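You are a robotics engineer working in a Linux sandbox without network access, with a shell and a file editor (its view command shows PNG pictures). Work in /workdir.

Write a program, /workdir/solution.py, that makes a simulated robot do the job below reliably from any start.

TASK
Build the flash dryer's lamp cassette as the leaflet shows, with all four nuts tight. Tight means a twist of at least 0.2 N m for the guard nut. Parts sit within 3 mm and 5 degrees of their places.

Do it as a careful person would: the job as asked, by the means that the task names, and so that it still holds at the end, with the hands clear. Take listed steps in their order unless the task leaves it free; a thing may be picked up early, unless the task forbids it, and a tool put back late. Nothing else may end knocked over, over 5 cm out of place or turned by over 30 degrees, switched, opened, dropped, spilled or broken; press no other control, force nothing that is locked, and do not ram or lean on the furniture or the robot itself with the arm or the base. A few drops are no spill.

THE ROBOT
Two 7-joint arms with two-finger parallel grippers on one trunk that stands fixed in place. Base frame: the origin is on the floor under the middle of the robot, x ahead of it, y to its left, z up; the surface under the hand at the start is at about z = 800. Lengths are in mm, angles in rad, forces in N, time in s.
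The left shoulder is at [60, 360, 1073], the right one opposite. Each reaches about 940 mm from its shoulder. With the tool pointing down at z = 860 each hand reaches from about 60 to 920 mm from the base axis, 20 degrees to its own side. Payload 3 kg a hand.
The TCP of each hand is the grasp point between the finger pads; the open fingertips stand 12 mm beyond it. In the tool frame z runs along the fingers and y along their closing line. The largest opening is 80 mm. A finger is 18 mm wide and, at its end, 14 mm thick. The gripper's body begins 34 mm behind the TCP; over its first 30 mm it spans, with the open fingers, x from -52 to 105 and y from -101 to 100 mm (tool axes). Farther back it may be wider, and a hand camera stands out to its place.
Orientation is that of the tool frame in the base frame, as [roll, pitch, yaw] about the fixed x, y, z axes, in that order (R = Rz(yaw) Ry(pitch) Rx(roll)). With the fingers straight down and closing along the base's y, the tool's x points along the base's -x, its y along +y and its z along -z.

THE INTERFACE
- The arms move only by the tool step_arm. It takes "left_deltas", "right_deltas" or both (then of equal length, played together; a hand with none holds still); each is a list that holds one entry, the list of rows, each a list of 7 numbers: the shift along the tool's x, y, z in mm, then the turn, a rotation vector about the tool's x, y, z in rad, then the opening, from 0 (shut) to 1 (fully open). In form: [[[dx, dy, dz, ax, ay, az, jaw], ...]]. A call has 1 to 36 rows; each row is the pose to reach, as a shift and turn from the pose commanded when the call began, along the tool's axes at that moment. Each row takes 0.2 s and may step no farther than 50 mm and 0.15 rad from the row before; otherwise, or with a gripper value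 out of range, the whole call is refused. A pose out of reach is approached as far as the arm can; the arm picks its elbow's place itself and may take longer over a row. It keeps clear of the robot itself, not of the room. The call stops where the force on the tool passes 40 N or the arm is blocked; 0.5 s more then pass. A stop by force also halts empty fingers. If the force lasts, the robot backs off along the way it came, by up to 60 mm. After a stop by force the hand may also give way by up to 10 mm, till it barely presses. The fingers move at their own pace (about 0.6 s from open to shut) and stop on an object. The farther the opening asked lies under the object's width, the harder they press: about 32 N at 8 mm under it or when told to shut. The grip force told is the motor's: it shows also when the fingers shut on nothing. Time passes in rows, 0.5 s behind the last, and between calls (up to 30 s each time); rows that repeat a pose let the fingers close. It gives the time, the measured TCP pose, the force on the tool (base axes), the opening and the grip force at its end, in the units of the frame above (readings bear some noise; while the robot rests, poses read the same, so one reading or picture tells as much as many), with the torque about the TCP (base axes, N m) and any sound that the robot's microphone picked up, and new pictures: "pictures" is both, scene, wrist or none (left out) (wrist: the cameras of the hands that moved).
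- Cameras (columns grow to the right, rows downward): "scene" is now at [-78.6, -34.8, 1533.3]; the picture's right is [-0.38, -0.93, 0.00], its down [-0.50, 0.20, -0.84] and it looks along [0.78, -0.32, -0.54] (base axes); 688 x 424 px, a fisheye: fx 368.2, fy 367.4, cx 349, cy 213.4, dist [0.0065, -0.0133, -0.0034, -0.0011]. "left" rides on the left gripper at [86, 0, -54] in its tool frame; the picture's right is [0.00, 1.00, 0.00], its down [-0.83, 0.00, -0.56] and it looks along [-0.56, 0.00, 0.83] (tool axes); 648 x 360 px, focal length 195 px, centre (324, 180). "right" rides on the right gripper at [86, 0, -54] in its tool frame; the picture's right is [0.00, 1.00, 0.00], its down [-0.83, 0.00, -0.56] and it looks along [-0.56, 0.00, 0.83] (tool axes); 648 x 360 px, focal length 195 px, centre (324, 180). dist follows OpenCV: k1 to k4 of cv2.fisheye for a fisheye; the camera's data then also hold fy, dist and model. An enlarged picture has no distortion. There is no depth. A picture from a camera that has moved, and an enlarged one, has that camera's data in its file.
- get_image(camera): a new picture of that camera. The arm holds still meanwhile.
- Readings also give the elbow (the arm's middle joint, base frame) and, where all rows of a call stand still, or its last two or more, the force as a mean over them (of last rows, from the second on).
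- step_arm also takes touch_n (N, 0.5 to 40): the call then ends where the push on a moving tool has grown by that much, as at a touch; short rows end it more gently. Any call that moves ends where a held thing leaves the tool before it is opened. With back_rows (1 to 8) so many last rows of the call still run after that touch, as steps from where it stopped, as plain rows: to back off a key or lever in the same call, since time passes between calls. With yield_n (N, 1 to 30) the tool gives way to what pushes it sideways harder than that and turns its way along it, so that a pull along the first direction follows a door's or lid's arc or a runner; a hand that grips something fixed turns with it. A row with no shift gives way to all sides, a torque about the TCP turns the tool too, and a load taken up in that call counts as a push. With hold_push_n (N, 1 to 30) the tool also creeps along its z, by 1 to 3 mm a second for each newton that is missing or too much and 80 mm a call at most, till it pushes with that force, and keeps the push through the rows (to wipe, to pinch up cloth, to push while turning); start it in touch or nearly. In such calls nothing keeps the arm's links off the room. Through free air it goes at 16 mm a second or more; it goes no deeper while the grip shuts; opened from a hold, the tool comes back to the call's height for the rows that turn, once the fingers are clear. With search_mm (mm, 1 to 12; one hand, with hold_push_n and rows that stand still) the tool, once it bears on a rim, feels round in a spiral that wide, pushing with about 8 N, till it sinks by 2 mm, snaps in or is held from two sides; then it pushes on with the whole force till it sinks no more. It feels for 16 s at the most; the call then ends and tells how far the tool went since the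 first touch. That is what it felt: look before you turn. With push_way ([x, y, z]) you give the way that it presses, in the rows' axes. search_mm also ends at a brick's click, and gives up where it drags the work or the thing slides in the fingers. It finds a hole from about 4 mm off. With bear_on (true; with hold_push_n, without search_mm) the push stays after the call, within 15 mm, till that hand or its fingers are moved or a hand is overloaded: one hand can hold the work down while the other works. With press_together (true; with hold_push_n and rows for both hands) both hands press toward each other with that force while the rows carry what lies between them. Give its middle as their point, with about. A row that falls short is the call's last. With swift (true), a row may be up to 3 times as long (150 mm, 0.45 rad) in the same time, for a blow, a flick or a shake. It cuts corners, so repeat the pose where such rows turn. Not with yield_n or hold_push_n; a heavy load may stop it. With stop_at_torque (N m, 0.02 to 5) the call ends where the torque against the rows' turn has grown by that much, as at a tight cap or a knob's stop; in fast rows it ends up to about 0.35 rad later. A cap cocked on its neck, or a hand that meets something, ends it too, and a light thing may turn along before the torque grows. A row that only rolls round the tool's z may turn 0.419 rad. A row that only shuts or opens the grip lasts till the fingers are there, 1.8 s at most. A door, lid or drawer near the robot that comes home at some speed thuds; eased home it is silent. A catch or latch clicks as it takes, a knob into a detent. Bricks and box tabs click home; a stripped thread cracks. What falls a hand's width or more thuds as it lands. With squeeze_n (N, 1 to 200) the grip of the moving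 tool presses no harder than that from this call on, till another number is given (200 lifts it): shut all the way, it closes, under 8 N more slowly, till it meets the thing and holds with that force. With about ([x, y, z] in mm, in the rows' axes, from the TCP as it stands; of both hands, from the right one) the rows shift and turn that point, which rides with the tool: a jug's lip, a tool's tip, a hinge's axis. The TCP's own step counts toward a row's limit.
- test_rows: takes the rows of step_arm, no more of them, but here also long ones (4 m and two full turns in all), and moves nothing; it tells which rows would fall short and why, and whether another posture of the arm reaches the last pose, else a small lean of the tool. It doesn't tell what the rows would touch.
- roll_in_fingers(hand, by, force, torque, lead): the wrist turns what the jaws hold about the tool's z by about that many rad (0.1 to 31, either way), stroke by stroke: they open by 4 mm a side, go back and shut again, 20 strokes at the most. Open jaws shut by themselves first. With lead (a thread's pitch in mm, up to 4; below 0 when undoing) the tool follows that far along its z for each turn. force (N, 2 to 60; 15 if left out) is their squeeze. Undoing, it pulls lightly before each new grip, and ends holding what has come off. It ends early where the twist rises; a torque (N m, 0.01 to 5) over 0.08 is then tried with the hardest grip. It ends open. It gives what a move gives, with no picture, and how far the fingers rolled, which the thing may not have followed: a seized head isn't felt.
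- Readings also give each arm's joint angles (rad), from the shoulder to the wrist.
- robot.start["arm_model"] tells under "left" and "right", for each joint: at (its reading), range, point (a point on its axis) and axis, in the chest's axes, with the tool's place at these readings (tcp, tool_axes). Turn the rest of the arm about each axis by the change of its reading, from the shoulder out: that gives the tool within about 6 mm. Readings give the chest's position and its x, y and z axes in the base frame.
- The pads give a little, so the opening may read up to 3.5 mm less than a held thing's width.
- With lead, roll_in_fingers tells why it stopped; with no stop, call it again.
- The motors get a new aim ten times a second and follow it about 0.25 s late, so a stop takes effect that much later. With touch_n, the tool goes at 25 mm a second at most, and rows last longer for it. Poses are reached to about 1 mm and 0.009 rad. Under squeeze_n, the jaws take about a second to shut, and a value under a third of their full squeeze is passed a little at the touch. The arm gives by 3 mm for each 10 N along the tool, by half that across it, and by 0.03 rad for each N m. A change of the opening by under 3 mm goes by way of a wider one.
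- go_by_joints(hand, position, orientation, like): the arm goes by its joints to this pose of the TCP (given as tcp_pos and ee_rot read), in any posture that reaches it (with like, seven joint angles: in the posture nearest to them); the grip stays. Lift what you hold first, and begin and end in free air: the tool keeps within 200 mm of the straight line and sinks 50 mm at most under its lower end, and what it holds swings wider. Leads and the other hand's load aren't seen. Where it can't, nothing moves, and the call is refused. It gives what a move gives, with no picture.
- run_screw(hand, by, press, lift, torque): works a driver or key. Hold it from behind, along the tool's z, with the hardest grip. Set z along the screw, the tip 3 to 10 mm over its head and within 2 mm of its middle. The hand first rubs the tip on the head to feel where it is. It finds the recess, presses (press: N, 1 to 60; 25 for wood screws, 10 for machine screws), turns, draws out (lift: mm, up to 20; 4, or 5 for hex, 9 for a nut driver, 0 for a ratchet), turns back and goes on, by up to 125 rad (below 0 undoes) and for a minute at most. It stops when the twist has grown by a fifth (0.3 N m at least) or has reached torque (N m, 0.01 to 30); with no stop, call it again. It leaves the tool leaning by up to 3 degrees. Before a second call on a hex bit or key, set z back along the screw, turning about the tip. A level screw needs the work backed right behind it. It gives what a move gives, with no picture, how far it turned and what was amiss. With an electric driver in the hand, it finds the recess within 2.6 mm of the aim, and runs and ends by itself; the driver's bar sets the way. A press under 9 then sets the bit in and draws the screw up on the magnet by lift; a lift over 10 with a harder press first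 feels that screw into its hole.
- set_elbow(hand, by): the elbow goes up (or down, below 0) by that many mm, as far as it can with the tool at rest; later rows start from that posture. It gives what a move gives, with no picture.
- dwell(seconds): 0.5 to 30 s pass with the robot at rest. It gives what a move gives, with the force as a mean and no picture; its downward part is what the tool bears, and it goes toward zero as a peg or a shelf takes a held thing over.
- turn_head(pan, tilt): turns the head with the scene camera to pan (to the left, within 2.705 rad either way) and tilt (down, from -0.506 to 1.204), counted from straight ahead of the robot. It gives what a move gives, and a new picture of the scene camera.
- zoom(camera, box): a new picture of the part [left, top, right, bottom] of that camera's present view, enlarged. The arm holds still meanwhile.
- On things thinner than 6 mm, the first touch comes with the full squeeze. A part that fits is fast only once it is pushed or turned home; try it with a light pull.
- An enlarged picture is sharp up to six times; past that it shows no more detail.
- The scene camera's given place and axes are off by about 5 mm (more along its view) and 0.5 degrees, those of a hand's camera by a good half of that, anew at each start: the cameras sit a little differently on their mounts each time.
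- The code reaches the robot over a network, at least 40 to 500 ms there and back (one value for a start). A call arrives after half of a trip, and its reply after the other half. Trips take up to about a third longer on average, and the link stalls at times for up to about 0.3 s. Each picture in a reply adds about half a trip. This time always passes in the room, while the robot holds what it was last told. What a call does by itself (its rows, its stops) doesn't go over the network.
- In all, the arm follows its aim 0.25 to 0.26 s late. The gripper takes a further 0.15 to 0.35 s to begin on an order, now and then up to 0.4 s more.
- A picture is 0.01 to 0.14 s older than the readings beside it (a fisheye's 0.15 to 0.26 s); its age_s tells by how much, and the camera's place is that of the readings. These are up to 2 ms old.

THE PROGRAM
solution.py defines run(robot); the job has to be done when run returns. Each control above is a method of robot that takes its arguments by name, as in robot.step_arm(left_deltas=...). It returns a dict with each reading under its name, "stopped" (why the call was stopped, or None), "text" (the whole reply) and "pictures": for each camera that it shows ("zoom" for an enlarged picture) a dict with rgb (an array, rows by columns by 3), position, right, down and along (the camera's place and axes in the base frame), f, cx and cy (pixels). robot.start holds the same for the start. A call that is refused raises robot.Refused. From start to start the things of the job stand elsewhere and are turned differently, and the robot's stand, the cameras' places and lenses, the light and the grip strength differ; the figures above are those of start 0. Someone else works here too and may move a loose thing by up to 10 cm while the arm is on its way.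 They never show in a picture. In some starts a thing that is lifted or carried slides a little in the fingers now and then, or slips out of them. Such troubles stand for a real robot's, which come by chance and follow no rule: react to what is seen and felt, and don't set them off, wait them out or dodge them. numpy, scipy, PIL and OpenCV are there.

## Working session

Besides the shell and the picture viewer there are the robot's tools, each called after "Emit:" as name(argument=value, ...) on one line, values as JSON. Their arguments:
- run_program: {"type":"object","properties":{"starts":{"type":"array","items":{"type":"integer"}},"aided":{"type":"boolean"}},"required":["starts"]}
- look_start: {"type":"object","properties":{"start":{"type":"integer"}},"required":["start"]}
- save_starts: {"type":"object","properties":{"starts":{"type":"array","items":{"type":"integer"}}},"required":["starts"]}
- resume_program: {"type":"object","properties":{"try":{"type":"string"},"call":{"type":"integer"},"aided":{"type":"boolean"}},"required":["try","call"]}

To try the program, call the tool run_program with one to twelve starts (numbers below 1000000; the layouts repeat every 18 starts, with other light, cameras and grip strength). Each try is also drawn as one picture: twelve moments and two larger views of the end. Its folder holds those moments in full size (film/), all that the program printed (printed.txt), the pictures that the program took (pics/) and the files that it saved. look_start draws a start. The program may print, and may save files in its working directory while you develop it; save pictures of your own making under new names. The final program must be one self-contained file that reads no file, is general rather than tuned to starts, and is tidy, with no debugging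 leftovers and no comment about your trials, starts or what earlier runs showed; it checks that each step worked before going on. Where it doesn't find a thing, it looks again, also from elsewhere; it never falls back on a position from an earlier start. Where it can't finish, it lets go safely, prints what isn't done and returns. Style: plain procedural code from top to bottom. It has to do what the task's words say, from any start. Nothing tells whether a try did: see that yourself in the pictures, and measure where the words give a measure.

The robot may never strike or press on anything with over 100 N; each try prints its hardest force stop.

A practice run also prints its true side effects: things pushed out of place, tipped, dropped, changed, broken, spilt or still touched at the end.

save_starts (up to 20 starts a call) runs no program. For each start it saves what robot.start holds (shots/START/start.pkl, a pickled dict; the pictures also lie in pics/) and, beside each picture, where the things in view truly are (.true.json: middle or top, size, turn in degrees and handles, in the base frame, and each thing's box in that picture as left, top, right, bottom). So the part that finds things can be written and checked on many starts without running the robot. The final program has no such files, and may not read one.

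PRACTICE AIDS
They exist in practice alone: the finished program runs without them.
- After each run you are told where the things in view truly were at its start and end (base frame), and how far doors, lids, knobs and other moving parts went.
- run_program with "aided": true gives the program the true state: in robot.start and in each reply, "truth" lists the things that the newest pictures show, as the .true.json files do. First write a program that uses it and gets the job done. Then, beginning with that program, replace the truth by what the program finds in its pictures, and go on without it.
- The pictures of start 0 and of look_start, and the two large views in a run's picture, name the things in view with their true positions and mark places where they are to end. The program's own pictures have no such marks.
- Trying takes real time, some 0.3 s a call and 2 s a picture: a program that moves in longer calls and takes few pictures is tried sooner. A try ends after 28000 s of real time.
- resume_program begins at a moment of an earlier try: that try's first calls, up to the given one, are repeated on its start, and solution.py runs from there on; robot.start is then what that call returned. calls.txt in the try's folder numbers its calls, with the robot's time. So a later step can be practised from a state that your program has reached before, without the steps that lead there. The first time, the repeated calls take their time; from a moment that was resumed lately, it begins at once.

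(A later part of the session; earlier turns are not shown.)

```bash
cd /workdir && cat src/a_geom.py src/b_models.py
```

```text
"""Build the lamp cassette: saddles, lamps, keeper bars, guard, nuts.

Lengths are in mm, angles in rad. A pose is a 4 x 4 matrix in the base frame.
Parts are found by fitting the edges of their models to the pictures.
"""
import itertools

import cv2
import numpy as np
from scipy.spatial.transform import Rotation

X, Y, UP = np.eye(3)
DEG = np.pi / 180


# ---------------------------------------------------------------- poses

def pose(place=(0, 0, 0), turn=(0, 0, 0)):
    """The pose with this place and this rotation vector."""
    T = np.eye(4)
    T[:3, :3] = cv2.Rodrigues(np.array(turn, float))[0]
    T[:3, 3] = place
    return T


def pose_of_axes(place, y, z):
    """The pose with this z axis, and its y axis as near to y as it can be."""
    z = unit(z)
    x = unit(np.cross(y, z))
    T = np.eye(4)
    T[:3] = np.column_stack([x, np.cross(z, x), z, place])
    return T


def unit(v):
    v = np.asarray(v, float)
    return v / np.maximum(np.linalg.norm(v, axis=-1, keepdims=True), 1e-9)


def inverse(T):
    return np.linalg.inv(T)


def carry(T, points):
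    return np.asarray(points, float) @ T[:3, :3].T + T[:3, 3]


def shifted(T, by):
    return pose(by) @ T


def raised(T, by):
    return shifted(T, by * UP)


def turned(T, turn, about=None):
    """T turned by a rotation vector of the base frame, about a point or its own place."""
    about = T[:3, 3] if about is None else about
    return pose(about, turn) @ shifted(T, -about)


def turn_of(T):
    return Rotation.from_matrix(T[:3, :3]).as_rotvec()


def yaw_of(T):
    return np.arctan2(T[1, 0], T[0, 0])


def angle_between(a, b):
    return np.arccos(np.clip(unit(a) @ unit(b), -1, 1))


def wrapped(angle):
    return (angle + np.pi) % (2 * np.pi) - np.pi


def turn_between(A, B):
    return np.linalg.norm(turn_of(inverse(A) @ B))


def righting(T):
    """The least turn that sets one of a pose's axes upright."""
    axis = T[:3, abs(T[2, :3]).argmax()]
    axis = axis * np.sign(axis[2])
    return unit(np.cross(axis, UP)) * angle_between(axis, UP)


def distance(A, B):
    return np.linalg.norm(A[:3, 3] - B[:3, 3])


def turns_about(axis, degrees):
    return np.array([pose(turn=angle * DEG * axis) for angle in degrees])


def products(first, second):
    """Each pose of the first list times each of the second."""
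    return (np.array(first)[:, None] @ second).reshape(-1, 4, 4)


def between(A, B, share):
    """The pose at this share of the straight way from A to B."""
    T = A @ pose(turn=share * turn_of(inverse(A) @ B))
    T[:3, 3] = A[:3, 3] + share * (B[:3, 3] - A[:3, 3])
    return T


# ---------------------------------------------------------------- models

def block(x, y, z):
    """A box, given by its span along each axis."""
    return np.sort(np.array([x, y, z], float), axis=1).T


def span(middle, width):
    return middle - width / 2, middle + width / 2


def rod(start, end, radius):
    return np.array(start, float), np.array(end, float), radius


def loop(corners):
    corners = np.array(corners, float)
    return list(zip(corners, np.roll(corners, -1, axis=0)))


def prism_lines(corners, along):
    corners = np.array(corners, float)
    return loop(corners) + loop(corners + along) + [(c, c + along) for c in corners]


def block_lines(box):
    (x0, y0, z0), (x1, y1, z1) = box
    return prism_lines([(x0, y0, z0), (x1, y0, z0), (x1, y1, z0), (x0, y1, z0)], (0, 0, z1 - z0))


def ring(middle, axis, radius, count=24):
    axes = pose_of_axes(middle, np.roll(axis, 1), axis)
    a = np.arange(count) * 2 * np.pi / count
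    return carry(axes, radius * np.column_stack([np.cos(a), np.sin(a), 0 * a]))


def along_lines(lines, step):
    """Points spread along the lines, and the line's direction at each."""
    points, ways = [np.zeros((0, 3))], [np.zeros((0, 3))]
    for a, b in lines:
        count = max(1, round(np.linalg.norm(b - a) / step))
        points.append(a + np.outer((np.arange(count) + 0.5) / count, b - a))
        ways.append(np.tile(unit(b - a), (count, 1)))
    return np.vstack(points), np.vstack(ways)


def model(lines=(), blocks=(), rods=(), step=1.5):
    """Sharp edges to look for, and solids that hide edges and stand in the hand's way."""
    points, ways = along_lines(lines, step)
    outline = [line for box in blocks for line in block_lines(box)]
    for start, end, radius in rods:
        outline += prism_lines(ring(start, unit(end - start), radius, 12), end - start)
    skin = np.vstack([along_lines(outline, 2)[0], [start for start, _ in outline]])
    return dict(points=points, ways=ways, blocks=list(blocks), rods=list(rods), step=step,
                skin=skin, radius=np.linalg.norm(skin, axis=1).max())


def cloud(blocks, step):
    """Points all over the faces of some boxes."""
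    faces = []
    for low, high in blocks:
        lines = [np.linspace(a, b, int((b - a) / step) + 2) for a, b in zip(low, high)]
        grid = np.array(list(itertools.product(*lines)))
        faces.append(grid[((grid == low) | (grid == high)).any(1)])
    return np.vstack(faces)


def first_hit(shape, points, way):
    """At which share of its way from each point a ray meets the model's solids (inf: never)."""
    hit = np.full(len(points), np.inf)
    steep = np.where(abs(way) < 1e-9, 1e-9, way).T
    spans = []
    for low, high in shape["blocks"]:
        a, b = (low + 0.1 - points).T / steep, (high - 0.1 - points).T / steep
        spans.append((np.minimum(a, b, order="C").max(0), np.maximum(a, b, order="C").min(0)))
    for start, end, radius in shape["rods"]:
        axis, length = unit(end - start), np.linalg.norm(end - start)
        at, rate = (points - start) @ axis, way @ axis + 1e-9
        off, drift = points - start - np.outer(at, axis), way - np.outer(rate, axis)
        square = (drift * drift).sum(1) + 1e-9
        nearest = -(off * drift).sum(1) / square
        half = nearest ** 2 - ((off * off).sum(1) - (0.98 * radius - 0.1) ** 2) / square
        half = np.sqrt(np.maximum(half, 0))
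        a, b = (0.1 - at) / rate, (length - 0.1 - at) / rate
        spans.append((np.maximum(nearest - half, np.minimum(a, b)), np.minimum(nearest + half, np.maximum(a, b))))
    for enter, leave in spans:
        enter = np.maximum(enter, 0)
        hit = np.where(enter < np.minimum(leave, 1), np.minimum(hit, enter), hit)
    return hit


def disc(radius):
    return cv2.getStructuringElement(cv2.MORPH_ELLIPSE, (2 * radius + 1, 2 * radius + 1))


# The bench frame lies in the middle of the cassette's plate, on its top face.
BOARD_TOP, TABLE_TOP, TABLE_HEIGHT = -8.0, -20.0, 800.0
PITCH, ROW = 38.0, 88.0
TAB_TOP, POST_TOP, STUD_TOP = 8.3, 24.2, 49.4
LANES = [k * PITCH for k in (1.5, 0.5, -0.5, -1.5)]
CORNERS = [(ROW, ROW), (-ROW, -ROW), (ROW, -ROW), (-ROW, ROW)]
BOARD = block((-161.3, 178), (-388, 388), (TABLE_TOP, BOARD_TOP))
TABLE = block((-206, 600), (-494, 494), (TABLE_TOP - 20, TABLE_TOP))


def cassette_model():
    plate = block((-104, 104), (-114, 114), (BOARD_TOP, 0))
    lines = block_lines(plate)[4:8] + block_lines(block((-78, 78), (-72, 72), (0, 0)))[:4]
    blocks, rods = [], []
    for side in (-1, 1):
        blocks.append(block((96 * side, 104 * side), (-70, 70), (0, 11.2)))
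        blocks += [block(span(x, 11.8), span(ROW * side, 3.4), (0, TAB_TOP)) for x in LANES]
    lines += [line for box in blocks for line in block_lines(box)]
    for x, y in CORNERS:
        corners = [(x + 7 * np.cos(a), y + 7 * np.sin(a), 0) for a in np.arange(6) * np.pi / 3]
        lines += prism_lines(corners, (0, 0, POST_TOP)) + loop(ring((x, y, STUD_TOP), UP, 2.1, 6))
        rods.append(rod((x, y, POST_TOP), (x, y, STUD_TOP), 3))
        blocks += [block(span(x, a), span(y, b), (0, POST_TOP)) for a, b in ((7, 12.1), (12, 3.5))]
    return model(lines, blocks + [plate], rods, step=2.5)


def jig_model():
    """The table and the board with its corner stops, lamp rack and rests for the bars."""
    blocks = [BOARD]
    for a, b in itertools.product((-1, 1), repeat=2):
        blocks.append(block((79 * a, 114.5 * a), (114.5 * b, 124.5 * b), (BOARD_TOP, -1)))
        blocks.append(block((104.5 * a, 114.5 * a), (89 * b, 114.5 * b), (BOARD_TOP, -1)))
        blocks.append(block(span(-128, 26), span(260 * a + 60 * b, 8), (BOARD_TOP, 0)))
    for y in (260 - ROW, 260 + ROW):
        blocks.append(block((29, 167), span(y, 10), (BOARD_TOP, 4)))
        blocks += [block(span(98 + x + d, 6), span(y, 10), (4, 10)) for x in LANES for d in (-8.7, 8.7)]
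    return model([line for box in blocks for line in block_lines(box)[4:8]], blocks + [TABLE], step=3)


def saddle_model():
    """The groove runs along x; the slot for the tab lies across it, underneath. The edges are rounded off."""
    edge = 11.7
    profile = [(-edge, -edge), (edge, -edge), (edge, edge), (5.5, edge), (5.4, 0.8), (-5.4, 0.8), (-5.5, edge),
               (-edge, edge)]
    lines = prism_lines([(-9.95, y, z) for y, z in profile], (19.9, 0, 0))
    lines += block_lines(block((-2.4, 2.4), (-6.7, 6.7), (-12, 0)))[:4]
    blocks = [block((-10, 10), y, (-12, top)) for y, top in (((-12, 12), 0.8), ((5.4, 12), 12), ((-12, -5.4), 12))]
    return model(lines, blocks)


def lamp_model():
    lines = [line for at in (-100, -76.3, 76.3, 100) for line in loop(ring(at * X, X, 5, 16))]
    return model(lines, rods=[rod(-76 * X, 76 * X, 6.4), rod(76 * X, 100 * X, 5), rod(-100 * X, -76 * X, 5)], step=2.5)


def bar_model():
    body = block((-100, 100), (-9, 9), (-5, 5))
    holes = [line for x in (-ROW, ROW) for z in (-5, 5) for line in loop(ring((x, 0, z), UP, 3.7, 16))]
    return model(block_lines(body + [[0.2], [-0.2]]) + holes, [body], step=2.5)


def guard_model():
    """The rails run along x, the wires and the handle along y."""
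    blocks = [block((-100, 100), span(y, 18), (-10, -2)) for y in (-ROW, ROW)]
    blocks += [block(span(k * PITCH, 4), (-79, 79), (-6, -2)) for k in (-2, -1, 1, 2)]
    blocks.append(block((-6, 6), (-79, 79), (-10, 10)))
    holes = [line for x, y in CORNERS for line in loop(ring((x, y, -2), UP, 4, 16))]
    return model([line for box in blocks for line in block_lines(box)] + holes, blocks, step=4)


def nut_model():
    """A knurled head above a narrower collar."""
    rims = ((8, 13, 40), (-3, 13, 40), (-8, 9.5, 28), (8, 3.2, 12), (-8, 3.2, 12))
    lines = [line for z, radius, count in rims for line in loop(ring(z * UP, UP, radius, count))]
    return model(lines, rods=[rod(-3 * UP, 8 * UP, 13), rod(-8 * UP, -3 * UP, 9.5)])


def leaflet_model():
    """The frame lies in the middle of the lower edge, with z up the sheet."""
    sheet = block((0, 4), (-210, 210), (0, 300))
    return model(loop([(0, -210, 0), (0, 210, 0), (0, 210, 300), (0, -210, 300)]), [sheet], step=6)


def finger_blocks(gap):
    steps = (((-7, 12), 0, 14.5, 18), ((-14, -7), 5, 20, 19), ((-36, -14), 5, 26, 21))
    return [block(span(0, width), (side * (gap / 2 + inner), side * (gap / 2 + outer)), z)
            for side in (-1, 1) for z, inner, outer, width in steps]


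HAND_BLOCKS = [block((-22, 22), (-101, 101), (-60, -34)), block((-32, 32), (-104, 104), (-125, -60)),
               block((-53, -28), (-22, 22), (-90, -44)), block((66, 108), (-15, 15), (-85, -44)),
               block((30, 70), (-7, 7), (-100, -68))]
CASSETTE, JIG, BOARD_ALONE, LEAFLET = cassette_model(), jig_model(), model(blocks=[BOARD]), leaflet_model()
SHAPES = dict(saddle=saddle_model(), lamp=lamp_model(), bar=bar_model(), guard=guard_model(), nut=nut_model())
HALF_TURNS = turns_about(UP, (0, 180))
SYMMETRIES = dict(saddle=HALF_TURNS, guard=HALF_TURNS, nut=turns_about(UP, range(0, 360, 10)),
                  bar=products(HALF_TURNS, turns_about(X, (0, 180))),
                  lamp=products(HALF_TURNS, turns_about(X, np.arange(0, 360, 2.5))))

# The parts' places in the bench frame, in the leaflet's order, and how far each part slides down to get there.
SEATS = ([("saddle", pose((x, y, 12), 90 * DEG * UP)) for y in (ROW, -ROW) for x in LANES]
         + [("lamp", pose((x, 0, 17.8), 90 * DEG * UP)) for x in LANES]
         + [("bar", pose((0, y, 29.1))) for y in (ROW, -ROW)]
         + [("guard", pose((0, 0, 44.1)))]
         + [("nut", pose((x, y, 50))) for x, y in CORNERS])
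ENTRY = dict(saddle=8.3, lamp=11.2, bar=25.3, guard=15.3, nut=7.4)
THREAD = 6.2
```

```bash
cd /workdir && cat src/g_plan.py
```

```text
# ---------------------------------------------------------------- choosing grips and places

def grips_of(kind, closings, middle, pitches, depths, slides=(0,), shifts=(0,)):
    """Tool poses in a part's frame, each with its width and its cost.

    The fingers close along one of the closings and reach the middle at one of the depths (best first).
    Slides run along the part, shifts across the fingers. For a lamp at the very tips, these go down to the ground.
    """
    hand = model(blocks=[box + [[-4], [4]] for box in HAND_BLOCKS])
    grips = []
    for number, ((closing, width), pitch) in enumerate(itertools.product(closings, pitches)):
        square = pose_of_axes(middle, closing, X if closing[2] else -UP)
        for depth, slide, shift in itertools.product(depths, slides, shifts):
            T = square @ pose((slide, 0, 0), (0, pitch * DEG, 0)) @ pose((shift, 0, -depth))
            skin = carry(inverse(T), SHAPES[kind]["skin"])
            if kind in SMALL or np.isinf(first_hit(hand, skin, np.tile(200 * UP, (len(skin), 1)))).all():
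                cost = ((depth - depths[0]) / 4) ** 2 + (slide / 30) ** 2 + abs(shift) / 4
                room = -0.5 if kind == "lamp" and depth > 9 else 1
                grips.append(dict(pose=T, width=width, cost=cost, room=room, family=(number, slide)))
    return grips


ALL_ROUND = range(0, 360, 5)
GRIPS = dict(
    saddle=grips_of("saddle", [(X, 20), (Y, 24), (UP, 24), (-UP, 24)], (0, 0, 0), ALL_ROUND, (7, 10, 14),
                    shifts=(0, -4, 4)),
    nut=grips_of("nut", [(Y, 26)], (0, 0, 2.5), ALL_ROUND, (4, 6, 8, 10), shifts=(0, -3, 3)),
    lamp=grips_of("lamp", [(Y, 13)], (0, 0, 0), range(-40, 41, 5), (4, 7, 8.5, 10, 11.5), range(-63, 64, 21)),
    bar=grips_of("bar", [(Y, 18)], (0, 0, 0), range(-30, 31, 5), (8.5, 10.5), range(-40, 41, 10))
    + grips_of("bar", [(UP, 10)], (0, 0, 0), range(60, 121, 10), (6, 9)),
    guard=grips_of("guard", [(X, 12)], (0, 0, 4), range(-35, 36, 5), (2, 5), range(-30, 31, 15)))
HAND_CORNERS = cloud(HAND_BLOCKS, 300)
FINGER_CORNERS = cloud(finger_blocks(0.01)[::3], 300)
SETTING_TURNS = products(turns_about(UP, range(0, 360, 15)), DOWN @ turns_about(Y, range(-45, 46, 5)))
RELEASE_GAP, DETOUR_COST = 7.0, 5.0


def rough_costs(job, ground, hand, tools, gap):
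    """The strain of tool poses; inf also where a corner of the hand would lie in the ground."""
    costs = strain(job, hand, tools)
    fine = np.isfinite(costs)
    corners = np.vstack([FINGER_CORNERS + np.sign(FINGER_CORNERS) * (0, gap / 2, 0), HAND_CORNERS])
    points = corners @ tools[fine][:, :3, :3].transpose(0, 2, 1) + tools[fine][:, None, :3, 3]
    costs[fine] += np.where(headroom(job, ground, points, 2).min(1) > -0.5, 0, np.inf)
    return costs


def cheapest_first(costs):
    return np.argsort(costs)[:np.isfinite(costs).sum()]


def free_spots(job, ground):
    """Some points of the board that have room around them and that both hands reach, with their costs."""
    bare = abs(ground[0] - level(job, BOARD_TOP)) < 1.5
    room = cv2.distanceTransform(bare.astype(np.uint8), cv2.DIST_L2, 5)[::5, ::5]
    points = np.moveaxis(np.mgrid[0:MAP_SIZE[0]:5, 0:MAP_SIZE[1]:5], 0, -1) + job["bench"][:2, 3] + MAP_CORNER
    far = np.max([np.linalg.norm(points - shoulder(job, hand)[:2], axis=2) for hand in SIDES], axis=0)
    costs = np.where(room > 15, np.maximum(50 - room, 0) / 6 + np.maximum(far - 760, 0) / 20 + far / 1000, np.inf)
    spots = []
    while len(spots) < 6 and np.isfinite(costs.min()):
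        cell = peak(-costs)
        spots.append((np.append(points[cell], level(job, BOARD_TOP)), costs[cell]))
        costs[np.linalg.norm(points - points[cell], axis=2) < 50] = np.inf
    return spots


def put_aside(job, ground, hand, kind, grip, width):
    """The best way to set a held part down on the board, as near to upright as it can be, or None."""
    turns = SETTING_TURNS @ pose(turn=-turn_of(grip))
    ups = turns[:, 2, :3]
    tips = np.arccos(np.minimum(abs(ups).max(1), 1))
    steady = tips < (26 if kind in SMALL else 4) * DEG
    turns, costs = turns[steady], (6 * (1 - np.round(ups[:, 2])) + (tips / (20 * DEG)) ** 2)[steady]
    turns[:, 2, 3] = -(SHAPES[kind]["skin"] @ turns[:, 2, :3].T).min(0)
    if "spots" not in ground:
        ground["spots"] = free_spots(job, ground)
    places = products([pose(point) for point, _ in ground["spots"]], turns)
    costs = np.add.outer([cost for _, cost in ground["spots"]], costs).ravel()
    costs += rough_costs(job, ground, hand, places @ grip, width + 2 * RELEASE_GAP)
    for k in cheapest_first(costs):
        below = carry(places[k], SHAPES[kind]["skin"]) * (1, 1, 0) + level(job, BOARD_TOP) * UP
        if (headroom(job, ground, below, 12).min() > -1.5 and headroom(job, ground, below, -3).max() < 1.5
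                and room_for_hand(job, ground, hand, places[k] @ grip, width + 2 * RELEASE_GAP) > 1):
            return dict(place=places[k], seat=None, cost=costs[k] + DETOUR_COST)
    return None


def put_in(job, ground, hand, seat, grip, width):
    """The best way to put a held part in its seat, or None. A nut must also be turned there."""
    places = job["bench"] @ seat[1] @ SYMMETRIES[seat[0]]
    turns = turns_about(UP, (0, -40, -80, -120) if seat[0] == "nut" else (0,))
    tools = places[:, None] @ turns @ grip
    costs = 2 * rough_costs(job, ground, hand, tools, width + RELEASE_GAP).mean(1)
    for k in cheapest_first(costs):
        if all(room_for_hand(job, ground, hand, T, width + RELEASE_GAP) > 1 for T in tools[k]):
            return dict(place=places[k], seat=seat, cost=costs[k])
    return None


def ways_to_grip(job, ground, hand, kind, T):
    """For each grip and each way to take it on a part at T: the tool's pose, its cost and the part's width.

    A saddle may be gripped askew: it turns as the fingers shut.
    """
    skews = np.array((0, -12, 12, -24, 24) if kind == "saddle" else (0,)) * DEG
    lies = products([turned(T, skew * UP) for skew in skews], SYMMETRIES[kind])
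    skews = np.repeat(abs(skews), len(SYMMETRIES[kind]))
    poses, costs, widths = (np.array([grip[key] for grip in GRIPS[kind]]) for key in ("pose", "cost", "width"))
    tools = lies @ poses[:, None]
    costs = rough_costs(job, ground, hand, tools, widths.max()) + np.add.outer(costs, 6 * skews)
    return tools, costs, np.add.outer(widths, 20 * skews)


def best_pick(job, ground, hand, grip, tools, costs, widths):
    """The cheapest way to take a grip with room for the open fingers: its cost, tool pose and opening."""
    best = (np.inf, None, None)
    for k in cheapest_first(costs):
        for spare, extra in ((14, 0), (10, 0.4), (6, 1.5)):
            if costs[k] + extra < best[0] and all(room_for_hand(job, ground, hand, tools[k], gap) > grip["room"]
                                                  for gap in (widths[k] + spare, grip["width"])):
                best = (costs[k] + extra, tools[k], widths[k] + spare)
    return best


def can_grip(job, ground, kind, T):
    for hand in SIDES:
        tools, costs, widths = ways_to_grip(job, ground, hand, kind, T)
        for k in cheapest_first(costs.min(1)):
            if best_pick(job, ground, hand, GRIPS[kind][k], tools[k], costs[k], widths[k])[0] < np.inf:
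                return True
    return False


def plan_move(job, ground, hand, part, seat, limit, near=None):
    """The best way under a limit of cost for a hand to bring a part to the seat or, without one, aside.

    A grip like the pose near is preferred.
    """
    kind, grips = part["kind"], GRIPS[part["kind"]]
    tools, costs, widths = ways_to_grip(job, ground, hand, kind, part["pose"])
    costs += 2 * part["tries"] + 0.5 * (hand != job["hand"])
    if near is not None:
        costs += 0.3 * np.linalg.norm(tools[..., :3, 0] - near[:3, 0], axis=-1)
    best, served = None, set()
    for k in cheapest_first(costs.min(1)):
        grip = grips[k]
        if costs[k].min() + (0 if seat else DETOUR_COST) >= limit:
            break
        if grip["family"] in served:
            continue
        if seat:
            put = put_in(job, ground, hand, seat, grip["pose"], grip["width"])
        else:
            put = put_aside(job, ground, hand, kind, grip["pose"], grip["width"])
        if put:
            cost, tool, opening = best_pick(job, ground, hand, grip, tools[k], costs[k], widths[k])
            if cost < costs[k].min() + 0.5:
                served.add(grip["family"])
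            if cost + put["cost"] < limit:
                limit = cost + put["cost"]
                best = dict(hand=hand, part=part, tool=tool, opening=opening, grip=grip, seat=seat, cost=limit)
    return best


def best_move(job, parts, hands, seat=None, near=None):
    """The best move of any of these parts toward a seat, straight or by way of the board, or None."""
    grounds = [terrain(job, part) for part in parts]
    best = None
    for goal in (seat, None):
        for (part, ground), hand in itertools.product(zip(parts, grounds), hands):
            if goal is None or goal[0] == part["kind"]:
                best = plan_move(job, ground, hand, part, goal, best["cost"] if best else np.inf, near) or best
    return best


def freeing_shift(job, ground, part):
    """The shortest shift along the ground after which a part can be gripped, or None. A lamp only rolls."""
    skin = carry(part["pose"], SHAPES[part["kind"]]["skin"])
    across = pose(turn=(yaw_of(part["pose"]) + 90 * DEG) * UP)
    ways = (across @ turns_about(UP, range(0, 360, 180 if part["kind"] == "lamp" else 45)))[:, :3, 0]
    for length in range(2, 100, 2):
        ways = [way for way in ways if headroom(job, ground, skin + length * way, -3).min() > -2]
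        for way in ways:
            if can_grip(job, ground, part["kind"], shifted(part["pose"], length * way)):
                return (length + 2) * way
    return None


def best_drag(job, ground, part, shift):
    """How the shut fingertips, pressing on a part, best draw it along: hand, first and last pose, or None."""
    way, middle = unit(shift), part["pose"][:3, 3]
    skin = carry(part["pose"], SHAPES[part["kind"]]["skin"]) - middle
    slides = (0, -40, 40) if part["kind"] == "lamp" else (0,)
    drags = []
    for quarter, lean, slide, length in itertools.product(range(4), range(-45, 46, 3), slides, (4, 7, 10, 14)):
        T = tool_pose(middle, np.arctan2(way[1], way[0]) + quarter * np.pi / 2, lean * DEG * np.cross(way, UP))
        T = shifted(T, slide * part["pose"][:3, 0] + ((skin @ T[:3, 2]).min() - FINGERTIP) * T[:3, 2])
        length = min(length, np.linalg.norm(shift))
        rolling = unit(way - T[:3, 2] * (way @ T[:3, 2])) * (part["kind"] == "lamp")
        for hand, start in itertools.product(SIDES, (-length / 2, -7, 7 - length)):
            ends = np.array([shifted(T, start * rolling), shifted(T, (start + length) * rolling + length * way)])
            drags.append((strain(job, hand, ends).mean() + abs(slide) / 20 - length / 2, hand, ends))
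    for cost, hand, ends in sorted(drags, key=lambda drag: drag[0]):
        if cost < np.inf and all(room_for_hand(job, ground, hand, T, SHUT, 1) > 1 for T in ends):
            return hand, *ends
    return None
```

```bash
cd /workdir && cat src/h_work.py
```

```text
# ---------------------------------------------------------------- handling the parts

SQUEEZE = dict(saddle=200, lamp=22, bar=200, guard=200, nut=200)
LEAD, TIGHT = 1.0, 0.33


def is_holding(job, hand):
    return abs(reading(job, hand, "finger_gap") - job["held"]["width"] + 1) < 4


def held_pose(job, hand):
    return tool_now(job, hand) @ inverse(job["held"]["grip"])


def downward(job, hand):
    """The way down, in the tool's axes."""
    return (-tool_now(job, hand)[2, :3]).tolist()


def back_off(job, hand, opening=None):
    now = tool_now(job, hand)
    follow(job, hand, [shifted(now, rise * pad_upward(now)) for rise in (4, 10, 18, 28)], opening)


def approach(job, plan):
    """Look at the part from high above and again from close by. Tells whether it is there."""
    hand, part = plan["hand"], plan["part"]
    believed = part["pose"][:3, 3]
    for height in (100, 35):
        tool = shifted(plan["tool"], part["pose"][:3, 3] - believed)
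        travel(job, hand, raised(tool, height), plan["opening"])
        if not check_part(job, hand, part, rough=height == 100):
            return False
    return True


def pick_up(job, plan):
    """Grip a part and lift it a little. Tells whether it is in the hand."""
    hand, part, tool = plan["hand"], plan["part"], plan["tool"]
    above = shifted(tool, 18 * pad_upward(tool))
    now = tool_now(job, hand)
    if np.linalg.norm((now - above)[:2, 3]) > 6 or turn_between(now, tool) > 0.12:
        if not travel(job, hand, above, plan["opening"]):
            return False
    job["openings"][hand] = plan["opening"]
    if feel_to(job, hand, above):
        feel_to(job, hand, tool if plan["grip"]["room"] > 0 else raised(tool, -5))
    trace('  at part', (tool_now(job, hand) - tool)[:3, 3], reading(job, hand, 'contact_force'))
    if distance(tool_now(job, hand), raised(tool, -1)) < 4:
        set_fingers(job, hand, SHUT, squeeze_n=SQUEEZE[part["kind"]])
        miss = inverse(tool) @ tool_now(job, hand)
        part.update(grip=plan["grip"]["pose"] @ pose(miss[:3, 3] * (1, 0, 1)), width=plan["grip"]["width"])
        job["held"] = part
        if is_holding(job, hand) and feel_to(job, hand, raised(tool, 10), 15) and is_holding(job, hand):
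            trace('  holding', reading(job, hand, 'finger_gap'), reading(job, hand, 'gripper_force'), reading(job, hand, 'contact_force'))
            forget(job, part)
            return True
        job["held"] = None
        feel_to(job, hand, tool)
        set_fingers(job, hand, plan["opening"])
    back_off(job, hand)
    job["surveyed"] = False
    return False


def let_go(job, hand, opening, place):
    """Open the fingers, draw them out, and see how the part has come to lie."""
    part = job["held"]
    set_fingers(job, hand, opening)
    back_off(job, hand)
    part.update(pose=place, views=[])
    job["held"] = None
    job["parts"].append(part)
    return check_part(job, hand, part, rough=not is_seated(job, part))


def settled(kind, T):
    """The pose into which a part falls back when it is set down on the board with a tilt."""
    skin = carry(T, SHAPES[kind]["skin"])
    return turned(T, righting(T), skin[skin[:, 2].argmin()])


def set_aside(job, hand, place):
    """Lower the held part till it touches the board, and let go. Tells whether it got there."""
    part = job["held"]
    feel_to(job, hand, raised(place, -3) @ part["grip"], 5)
    trace('  aside', (held_pose(job, hand) - place)[:3, 3])
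    if held_pose(job, hand)[2, 3] - place[2, 3] > 8:
        return False
    let_go(job, hand, part["width"] + 2 * RELEASE_GAP, settled(part["kind"], place))
    return True


def comes_free(job, hand, rise):
    """Pull the held part up lightly. Tells whether it came along."""
    start = tool_now(job, hand)
    for _ in range(2):
        if feel_to(job, hand, raised(start, rise), 5):
            break
    trace('  pull', (tool_now(job, hand) - start)[:3, 3], reading(job, hand, 'contact_force'))
    return tool_now(job, hand)[2, 3] - start[2, 3] > rise / 3


def slide_home(job, hand, place):
    """Lower the held part into its seat, feeling for the way in. Tells whether it got to the bottom."""
    part = job["held"]

    def miss():
        trace('  short', (held_pose(job, hand) - place)[:3, 3], reading(job, hand, 'contact_force'))
        return (held_pose(job, hand) - place)[:3, 3]

    for _ in range(3):
        feel_to(job, hand, raised(place, -3) @ part["grip"])
        if miss()[2] < 1.2 or not is_holding(job, hand):
            break
        step_rows(job, hand, [np.zeros(6)] * 2, hold_push_n=8, search_mm=2.5, push_way=downward(job, hand))
        if miss()[2] > ENTRY[part["kind"]] - 2 or np.hypot(*miss()[:2]) > 4:
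            return False
    return miss()[2] < 1.2 and is_holding(job, hand)


def insert(job, hand, place):
    """Put the held part in its seat, and let go. Tells whether it went in."""
    part = job["held"]
    kind, entry = part["kind"], ENTRY[part["kind"]]
    on_bench = inverse(job["bench"]) @ place
    if not feel_to(job, hand, raised(place, entry + 4) @ part["grip"]) or not is_holding(job, hand):
        return False
    check_grip(job, hand)
    place = job["bench"] @ on_bench
    feel_to(job, hand, raised(place, entry + 1.5) @ part["grip"])
    if kind == "nut":
        place, stays = raised(place, THREAD), start_nut(job, hand, place)
    else:
        stays = slide_home(job, hand, place) or not comes_free(job, hand, entry + 4)
    if not stays or not is_holding(job, hand):
        return False
    if let_go(job, hand, part["width"] + RELEASE_GAP, place) and is_seated(job, part):
        part["pose"] = place
    return True


def deliver(job, hand, seat):
    """Bring the held part to the seat, or else to a free spot on the board."""
    part = job["held"]
    for attempt in range(7):
        if not is_holding(job, hand):
            print("a", part["kind"], "slipped out of the fingers")
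            job.update(held=None, surveyed=False)
            return
        ground = terrain(job)
        put = put_in(job, ground, hand, seat, part["grip"], part["width"]) if seat and attempt < 4 else None
        put = put or put_aside(job, ground, hand, part["kind"], part["grip"], part["width"])
        if not put:
            break
        trace(' put', put['seat'] is not None, put['place'], put['cost'])
        on_bench = inverse(job["bench"]) @ put["place"]
        if not travel(job, hand, put["place"] @ part["grip"]) or not is_holding(job, hand):
            continue
        check_grip(job, hand)
        place = job["bench"] @ on_bench
        tool = place @ part["grip"]
        if (turn_between(tool, tool_now(job, hand)) < 0.1
                and room_for_hand(job, ground, hand, tool, part["width"] + RELEASE_GAP) > -0.5
                and (insert if put["seat"] else set_aside)(job, hand, place)):
            return
    raise RuntimeError(f"there is no place to put the {part['kind']}")


def look_at(job, part):
    """Look at a part from above with the nearer hand. Tells whether it is there."""
    place = part["pose"][:3, 3]
    hand = min(SIDES, key=lambda hand: np.linalg.norm(place - shoulder(job, hand)))
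    use_hand(job, hand)
    for height in (130, 70):
        travel(job, hand, within_reach(job, hand, place + height * UP, -180 * SIDES[hand] * DEG, 20 * DEG), WIDEST)
        if not check_part(job, hand, part, rough=height == 130):
            return False
    return True


def drag(job, part, hand, first, last):
    """Press on a part with the shut fingertips and draw it along."""
    use_hand(job, hand)
    if travel(job, hand, first, SHUT) and feel_to(job, hand, raised(first, 8)):
        feel_to(job, hand, raised(first, -5), 4.5)
        trace('  drag', first, last, (tool_now(job, hand) - first)[:3, 3])
        last = raised(last, tool_now(job, hand)[2, 3] - first[2, 3])
        follow(job, hand, steps(tool_now(job, hand), last, 1.2), hold_push_n=4, push_way=downward(job, hand))
        trace('  dragged', (tool_now(job, hand) - last)[:3, 3], reading(job, hand, 'contact_force'))
        part["pose"] = shifted(part["pose"], (last - first)[:3, 3] * (1, 1, 0) / (2 if part["kind"] == "lamp" else 1))
        part["views"] = []
    travel(job, hand, raised(last, 60), WIDEST)
    check_part(job, hand, part, rough=True)


def make_room(job, parts, seat):
    """For parts that offer no grip: look closer, and give a move that clears a neighbour away or drag one free."""
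    part = min(parts, key=lambda part: part["tries"])
    part["tries"] += 1
    if part["tries"] % 3 == 1 and (not look_at(job, part) or best_move(job, [part], SIDES, seat)):
        return None
    for other in job["parts"]:
        if other is not part and not is_seated(job, other) and distance(other["pose"], part["pose"]) < 220:
            plan = can_grip(job, terrain(job, part, other), part["kind"], part["pose"]) and best_move(job, [other], SIDES)
            if plan:
                return plan
    ground = terrain(job, part)
    shift = freeing_shift(job, ground, part)
    stroke = shift is not None and best_drag(job, ground, part, shift)
    trace('FREE', part['kind'], part['pose'], shift, stroke)
    if stroke:
        drag(job, part, *stroke)
    elif part["tries"] > 4:
        raise RuntimeError(f"a {part['kind']} lies where it cannot be gripped")
    return None


def fill_seat(job, seat):
    """Make one move toward filling a seat. Loose parts that lie on the cassette come first."""
    loose = [part for part in job["parts"] if not is_seated(job, part)]
    in_the_way = [part for part in loose if (abs(carry(
        inverse(job["bench"]) @ part["pose"], SHAPES[part["kind"]]["skin"])[:, :2]) < 102).all(1).any()]
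    parts = in_the_way or [part for part in loose if part["kind"] == seat[0]]
    if not parts:
        raise RuntimeError(f"a {seat[0]} is not to be found")
    plan = best_move(job, parts, SIDES, seat) or make_room(job, parts, seat)
    if not plan:
        return
    trace('PLAN', plan['hand'], plan['part']['kind'], plan['part']['pose'], plan['tool'], plan['opening'], plan['seat'] is not None, plan['cost'])
    hand, part = plan["hand"], plan["part"]
    use_hand(job, hand)
    if approach(job, plan) and not is_seated(job, part):
        plan = best_move(job, [part], [hand], seat, tool_now(job, hand))
        trace(' replan', plan and (plan['tool'], inverse(plan['grip']['pose']), plan['opening'], plan['seat'] is not None, plan['cost']))
        if plan and pick_up(job, plan):
            deliver(job, hand, plan["seat"])
        else:
            part["tries"] += 1


# ---------------------------------------------------------------- turning the nuts

def turn_nut(job, hand, stud, angle, pace, **options):
    """Turn the hand clockwise about a stud, sinking with the thread. Tells whether nothing stopped it."""
    now = tool_now(job, hand)
    upright = now[2, 2] < -0.999
    axis, about = (UP, np.zeros(3)) if upright else (-now[2, :3], carry(inverse(now), stud))
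    count = int(abs(angle) / (pace if upright else min(pace, 0.14))) + 1
    rows = [[*(axis * a * LEAD / (2 * np.pi)), *(axis * a)] for a in np.linspace(0, angle, count + 1)[1:]]
    return step_rows(job, hand, rows, **options, **({} if upright else dict(about=about.tolist())))


def start_nut(job, hand, place):
    """Set the held nut on its stud and turn it till the thread takes it. Tells whether it holds."""
    if feel_to(job, hand, raised(place, 2) @ job["held"]["grip"]) or not is_holding(job, hand):
        return False
    trace('  nut off', (held_pose(job, hand) - place)[:3, 3], reading(job, hand, 'contact_force'))
    turn_nut(job, hand, place[:3, 3], 120 * DEG, 0.2, hold_push_n=4, push_way=downward(job, hand))
    trace('  nut off', (held_pose(job, hand) - place)[:3, 3], reading(job, hand, 'contact_force'))
    return is_holding(job, hand) and not comes_free(job, hand, 14)


def best_stroke(job, nut):
    """The hand, the tool pose and the angle with which a nut on its stud is best turned."""
    ground, best = terrain(job, nut), (-np.inf, None, None, 0)
    yaws = range(0, -360, -10)
    for hand, pitch in itertools.product(SIDES, (0, -10, 10, -15, 15, -20, 20, -30, 30)):
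        grip = raised(DOWN, 2.5) @ pose(turn=pitch * DEG * Y) @ pose((0, 0, -4 - abs(pitch) / 7))
        tools = pose((*nut["pose"][:2, 3], level(job, 50))) @ turns_about(UP, yaws) @ grip
        fine = np.isfinite(strain(job, hand, tools)) & [room_for_hand(job, ground, hand, T, 36) > 1 for T in tools]
        for first in range(len(yaws)):
            angle = (np.roll(fine, -first).argmin() - 1) * 10 * DEG
            worth = angle - abs(pitch) / 20 - (pitch != 0) + (hand == job["hand"]) / 2
            if angle > 0.5 and worth > best[0]:
                best = (worth, hand, raised(tools[first], nut["pose"][2, 3] - level(job, 50)), angle)
    if best[1] is None:
        raise RuntimeError("a nut is out of reach")
    return best[1:]


def tighten(job, nut):
    """Run a nut down with a light grip, stroke by stroke, and pull it tight with a firm one."""
    hand, tool, angle = best_stroke(job, nut)
    trace('TIGHTEN', hand, tool, angle)
    use_hand(job, hand)
    travel(job, hand, tool, 36)
    grip = inverse(nut["pose"]) @ tool
    follow_bench(job, [whole_view(job, hand)], [])
    snug = False
    for _ in range(int(60 / angle) + 4):
        stud = nut["pose"][:3, 3]
        feel_to(job, hand, nut["pose"] @ grip)
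        if abs(set_fingers(job, hand, SHUT if snug else 21, squeeze_n=200) - 25) > 4:
            break
        before = posture(job, hand, tool_now(job, hand))[1]
        if snug:
            snug = not turn_nut(job, hand, stud, min(angle, 1.0), 0.03, stop_at_torque=TIGHT)
            nut["tight"] = snug and reading(job, hand, "wrist_torque")[2] > 0.26
        else:
            snug = not turn_nut(job, hand, stud, angle, 0.4, stop_at_torque=0.13)
        done = before - posture(job, hand, tool_now(job, hand))[1]
        trace('  stroke', snug, done, tool_now(job, hand), reading(job, hand, 'wrist_torque'), reading(job, hand, 'contact_force'), reading(job, hand, 'gripper_force'))
        nut["pose"] = raised(nut["pose"], -min(done * LEAD / (2 * np.pi), stud[2] - level(job, 50)))
        set_fingers(job, hand, 36)
        if nut.get("tight"):
            break
        turn_nut(job, hand, stud, -done, 0.4)
    back_off(job, hand, 36)


# ---------------------------------------------------------------- the job

def prepare(job):
    """Clear the view, find the cassette and set the cameras right."""
    for hand in ("right", "left"):
        park(job, hand)
    locate_bench(job)
    for hand in ("right", "left"):
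        if not (calibrate_hand(job, hand) or calibrate_hand(job, hand)):
            raise RuntimeError(f"the {hand} hand's camera does not show the cassette")
    calibrate_scene(job)
    locate_leaflet(job)
    job["fixed"] = fixed_heights(job)


def build(job):
    """Fill the seats in their order, looking the bench over after each kind of part; then tighten the nuts."""
    stage = None
    for _ in range(90):
        trace_state(job)
        seats = open_seats(job)
        slack = [nut for nut in parts_of(job, "nut") if not nut.get("tight")]
        due = seats[0][0] if seats else "nut" if slack else "last look"
        if due != stage or not job["surveyed"]:
            stage = due
            survey(job)
        elif seats:
            fill_seat(job, seats[0])
        elif slack:
            tighten(job, slack[-1])
        else:
            return
    raise RuntimeError("too many moves went wrong")


def run(robot):
    job = {"robot": robot, "readings": dict(robot.start), "scene picture": robot.start["pictures"]["scene"],
           "offsets": {hand: [] for hand in SIDES}, "openings": {hand: WIDEST for hand in SIDES},
           "corrections": {camera: np.zeros(9) for camera in ("scene", *SIDES)}, "board tints": {},
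           "parts": [], "hand": None, "held": None, "surveyed": False}
    try:
        prepare(job)
        build(job)
    except (RuntimeError, robot.Refused) as trouble:
        print("stopped:", trouble)
```

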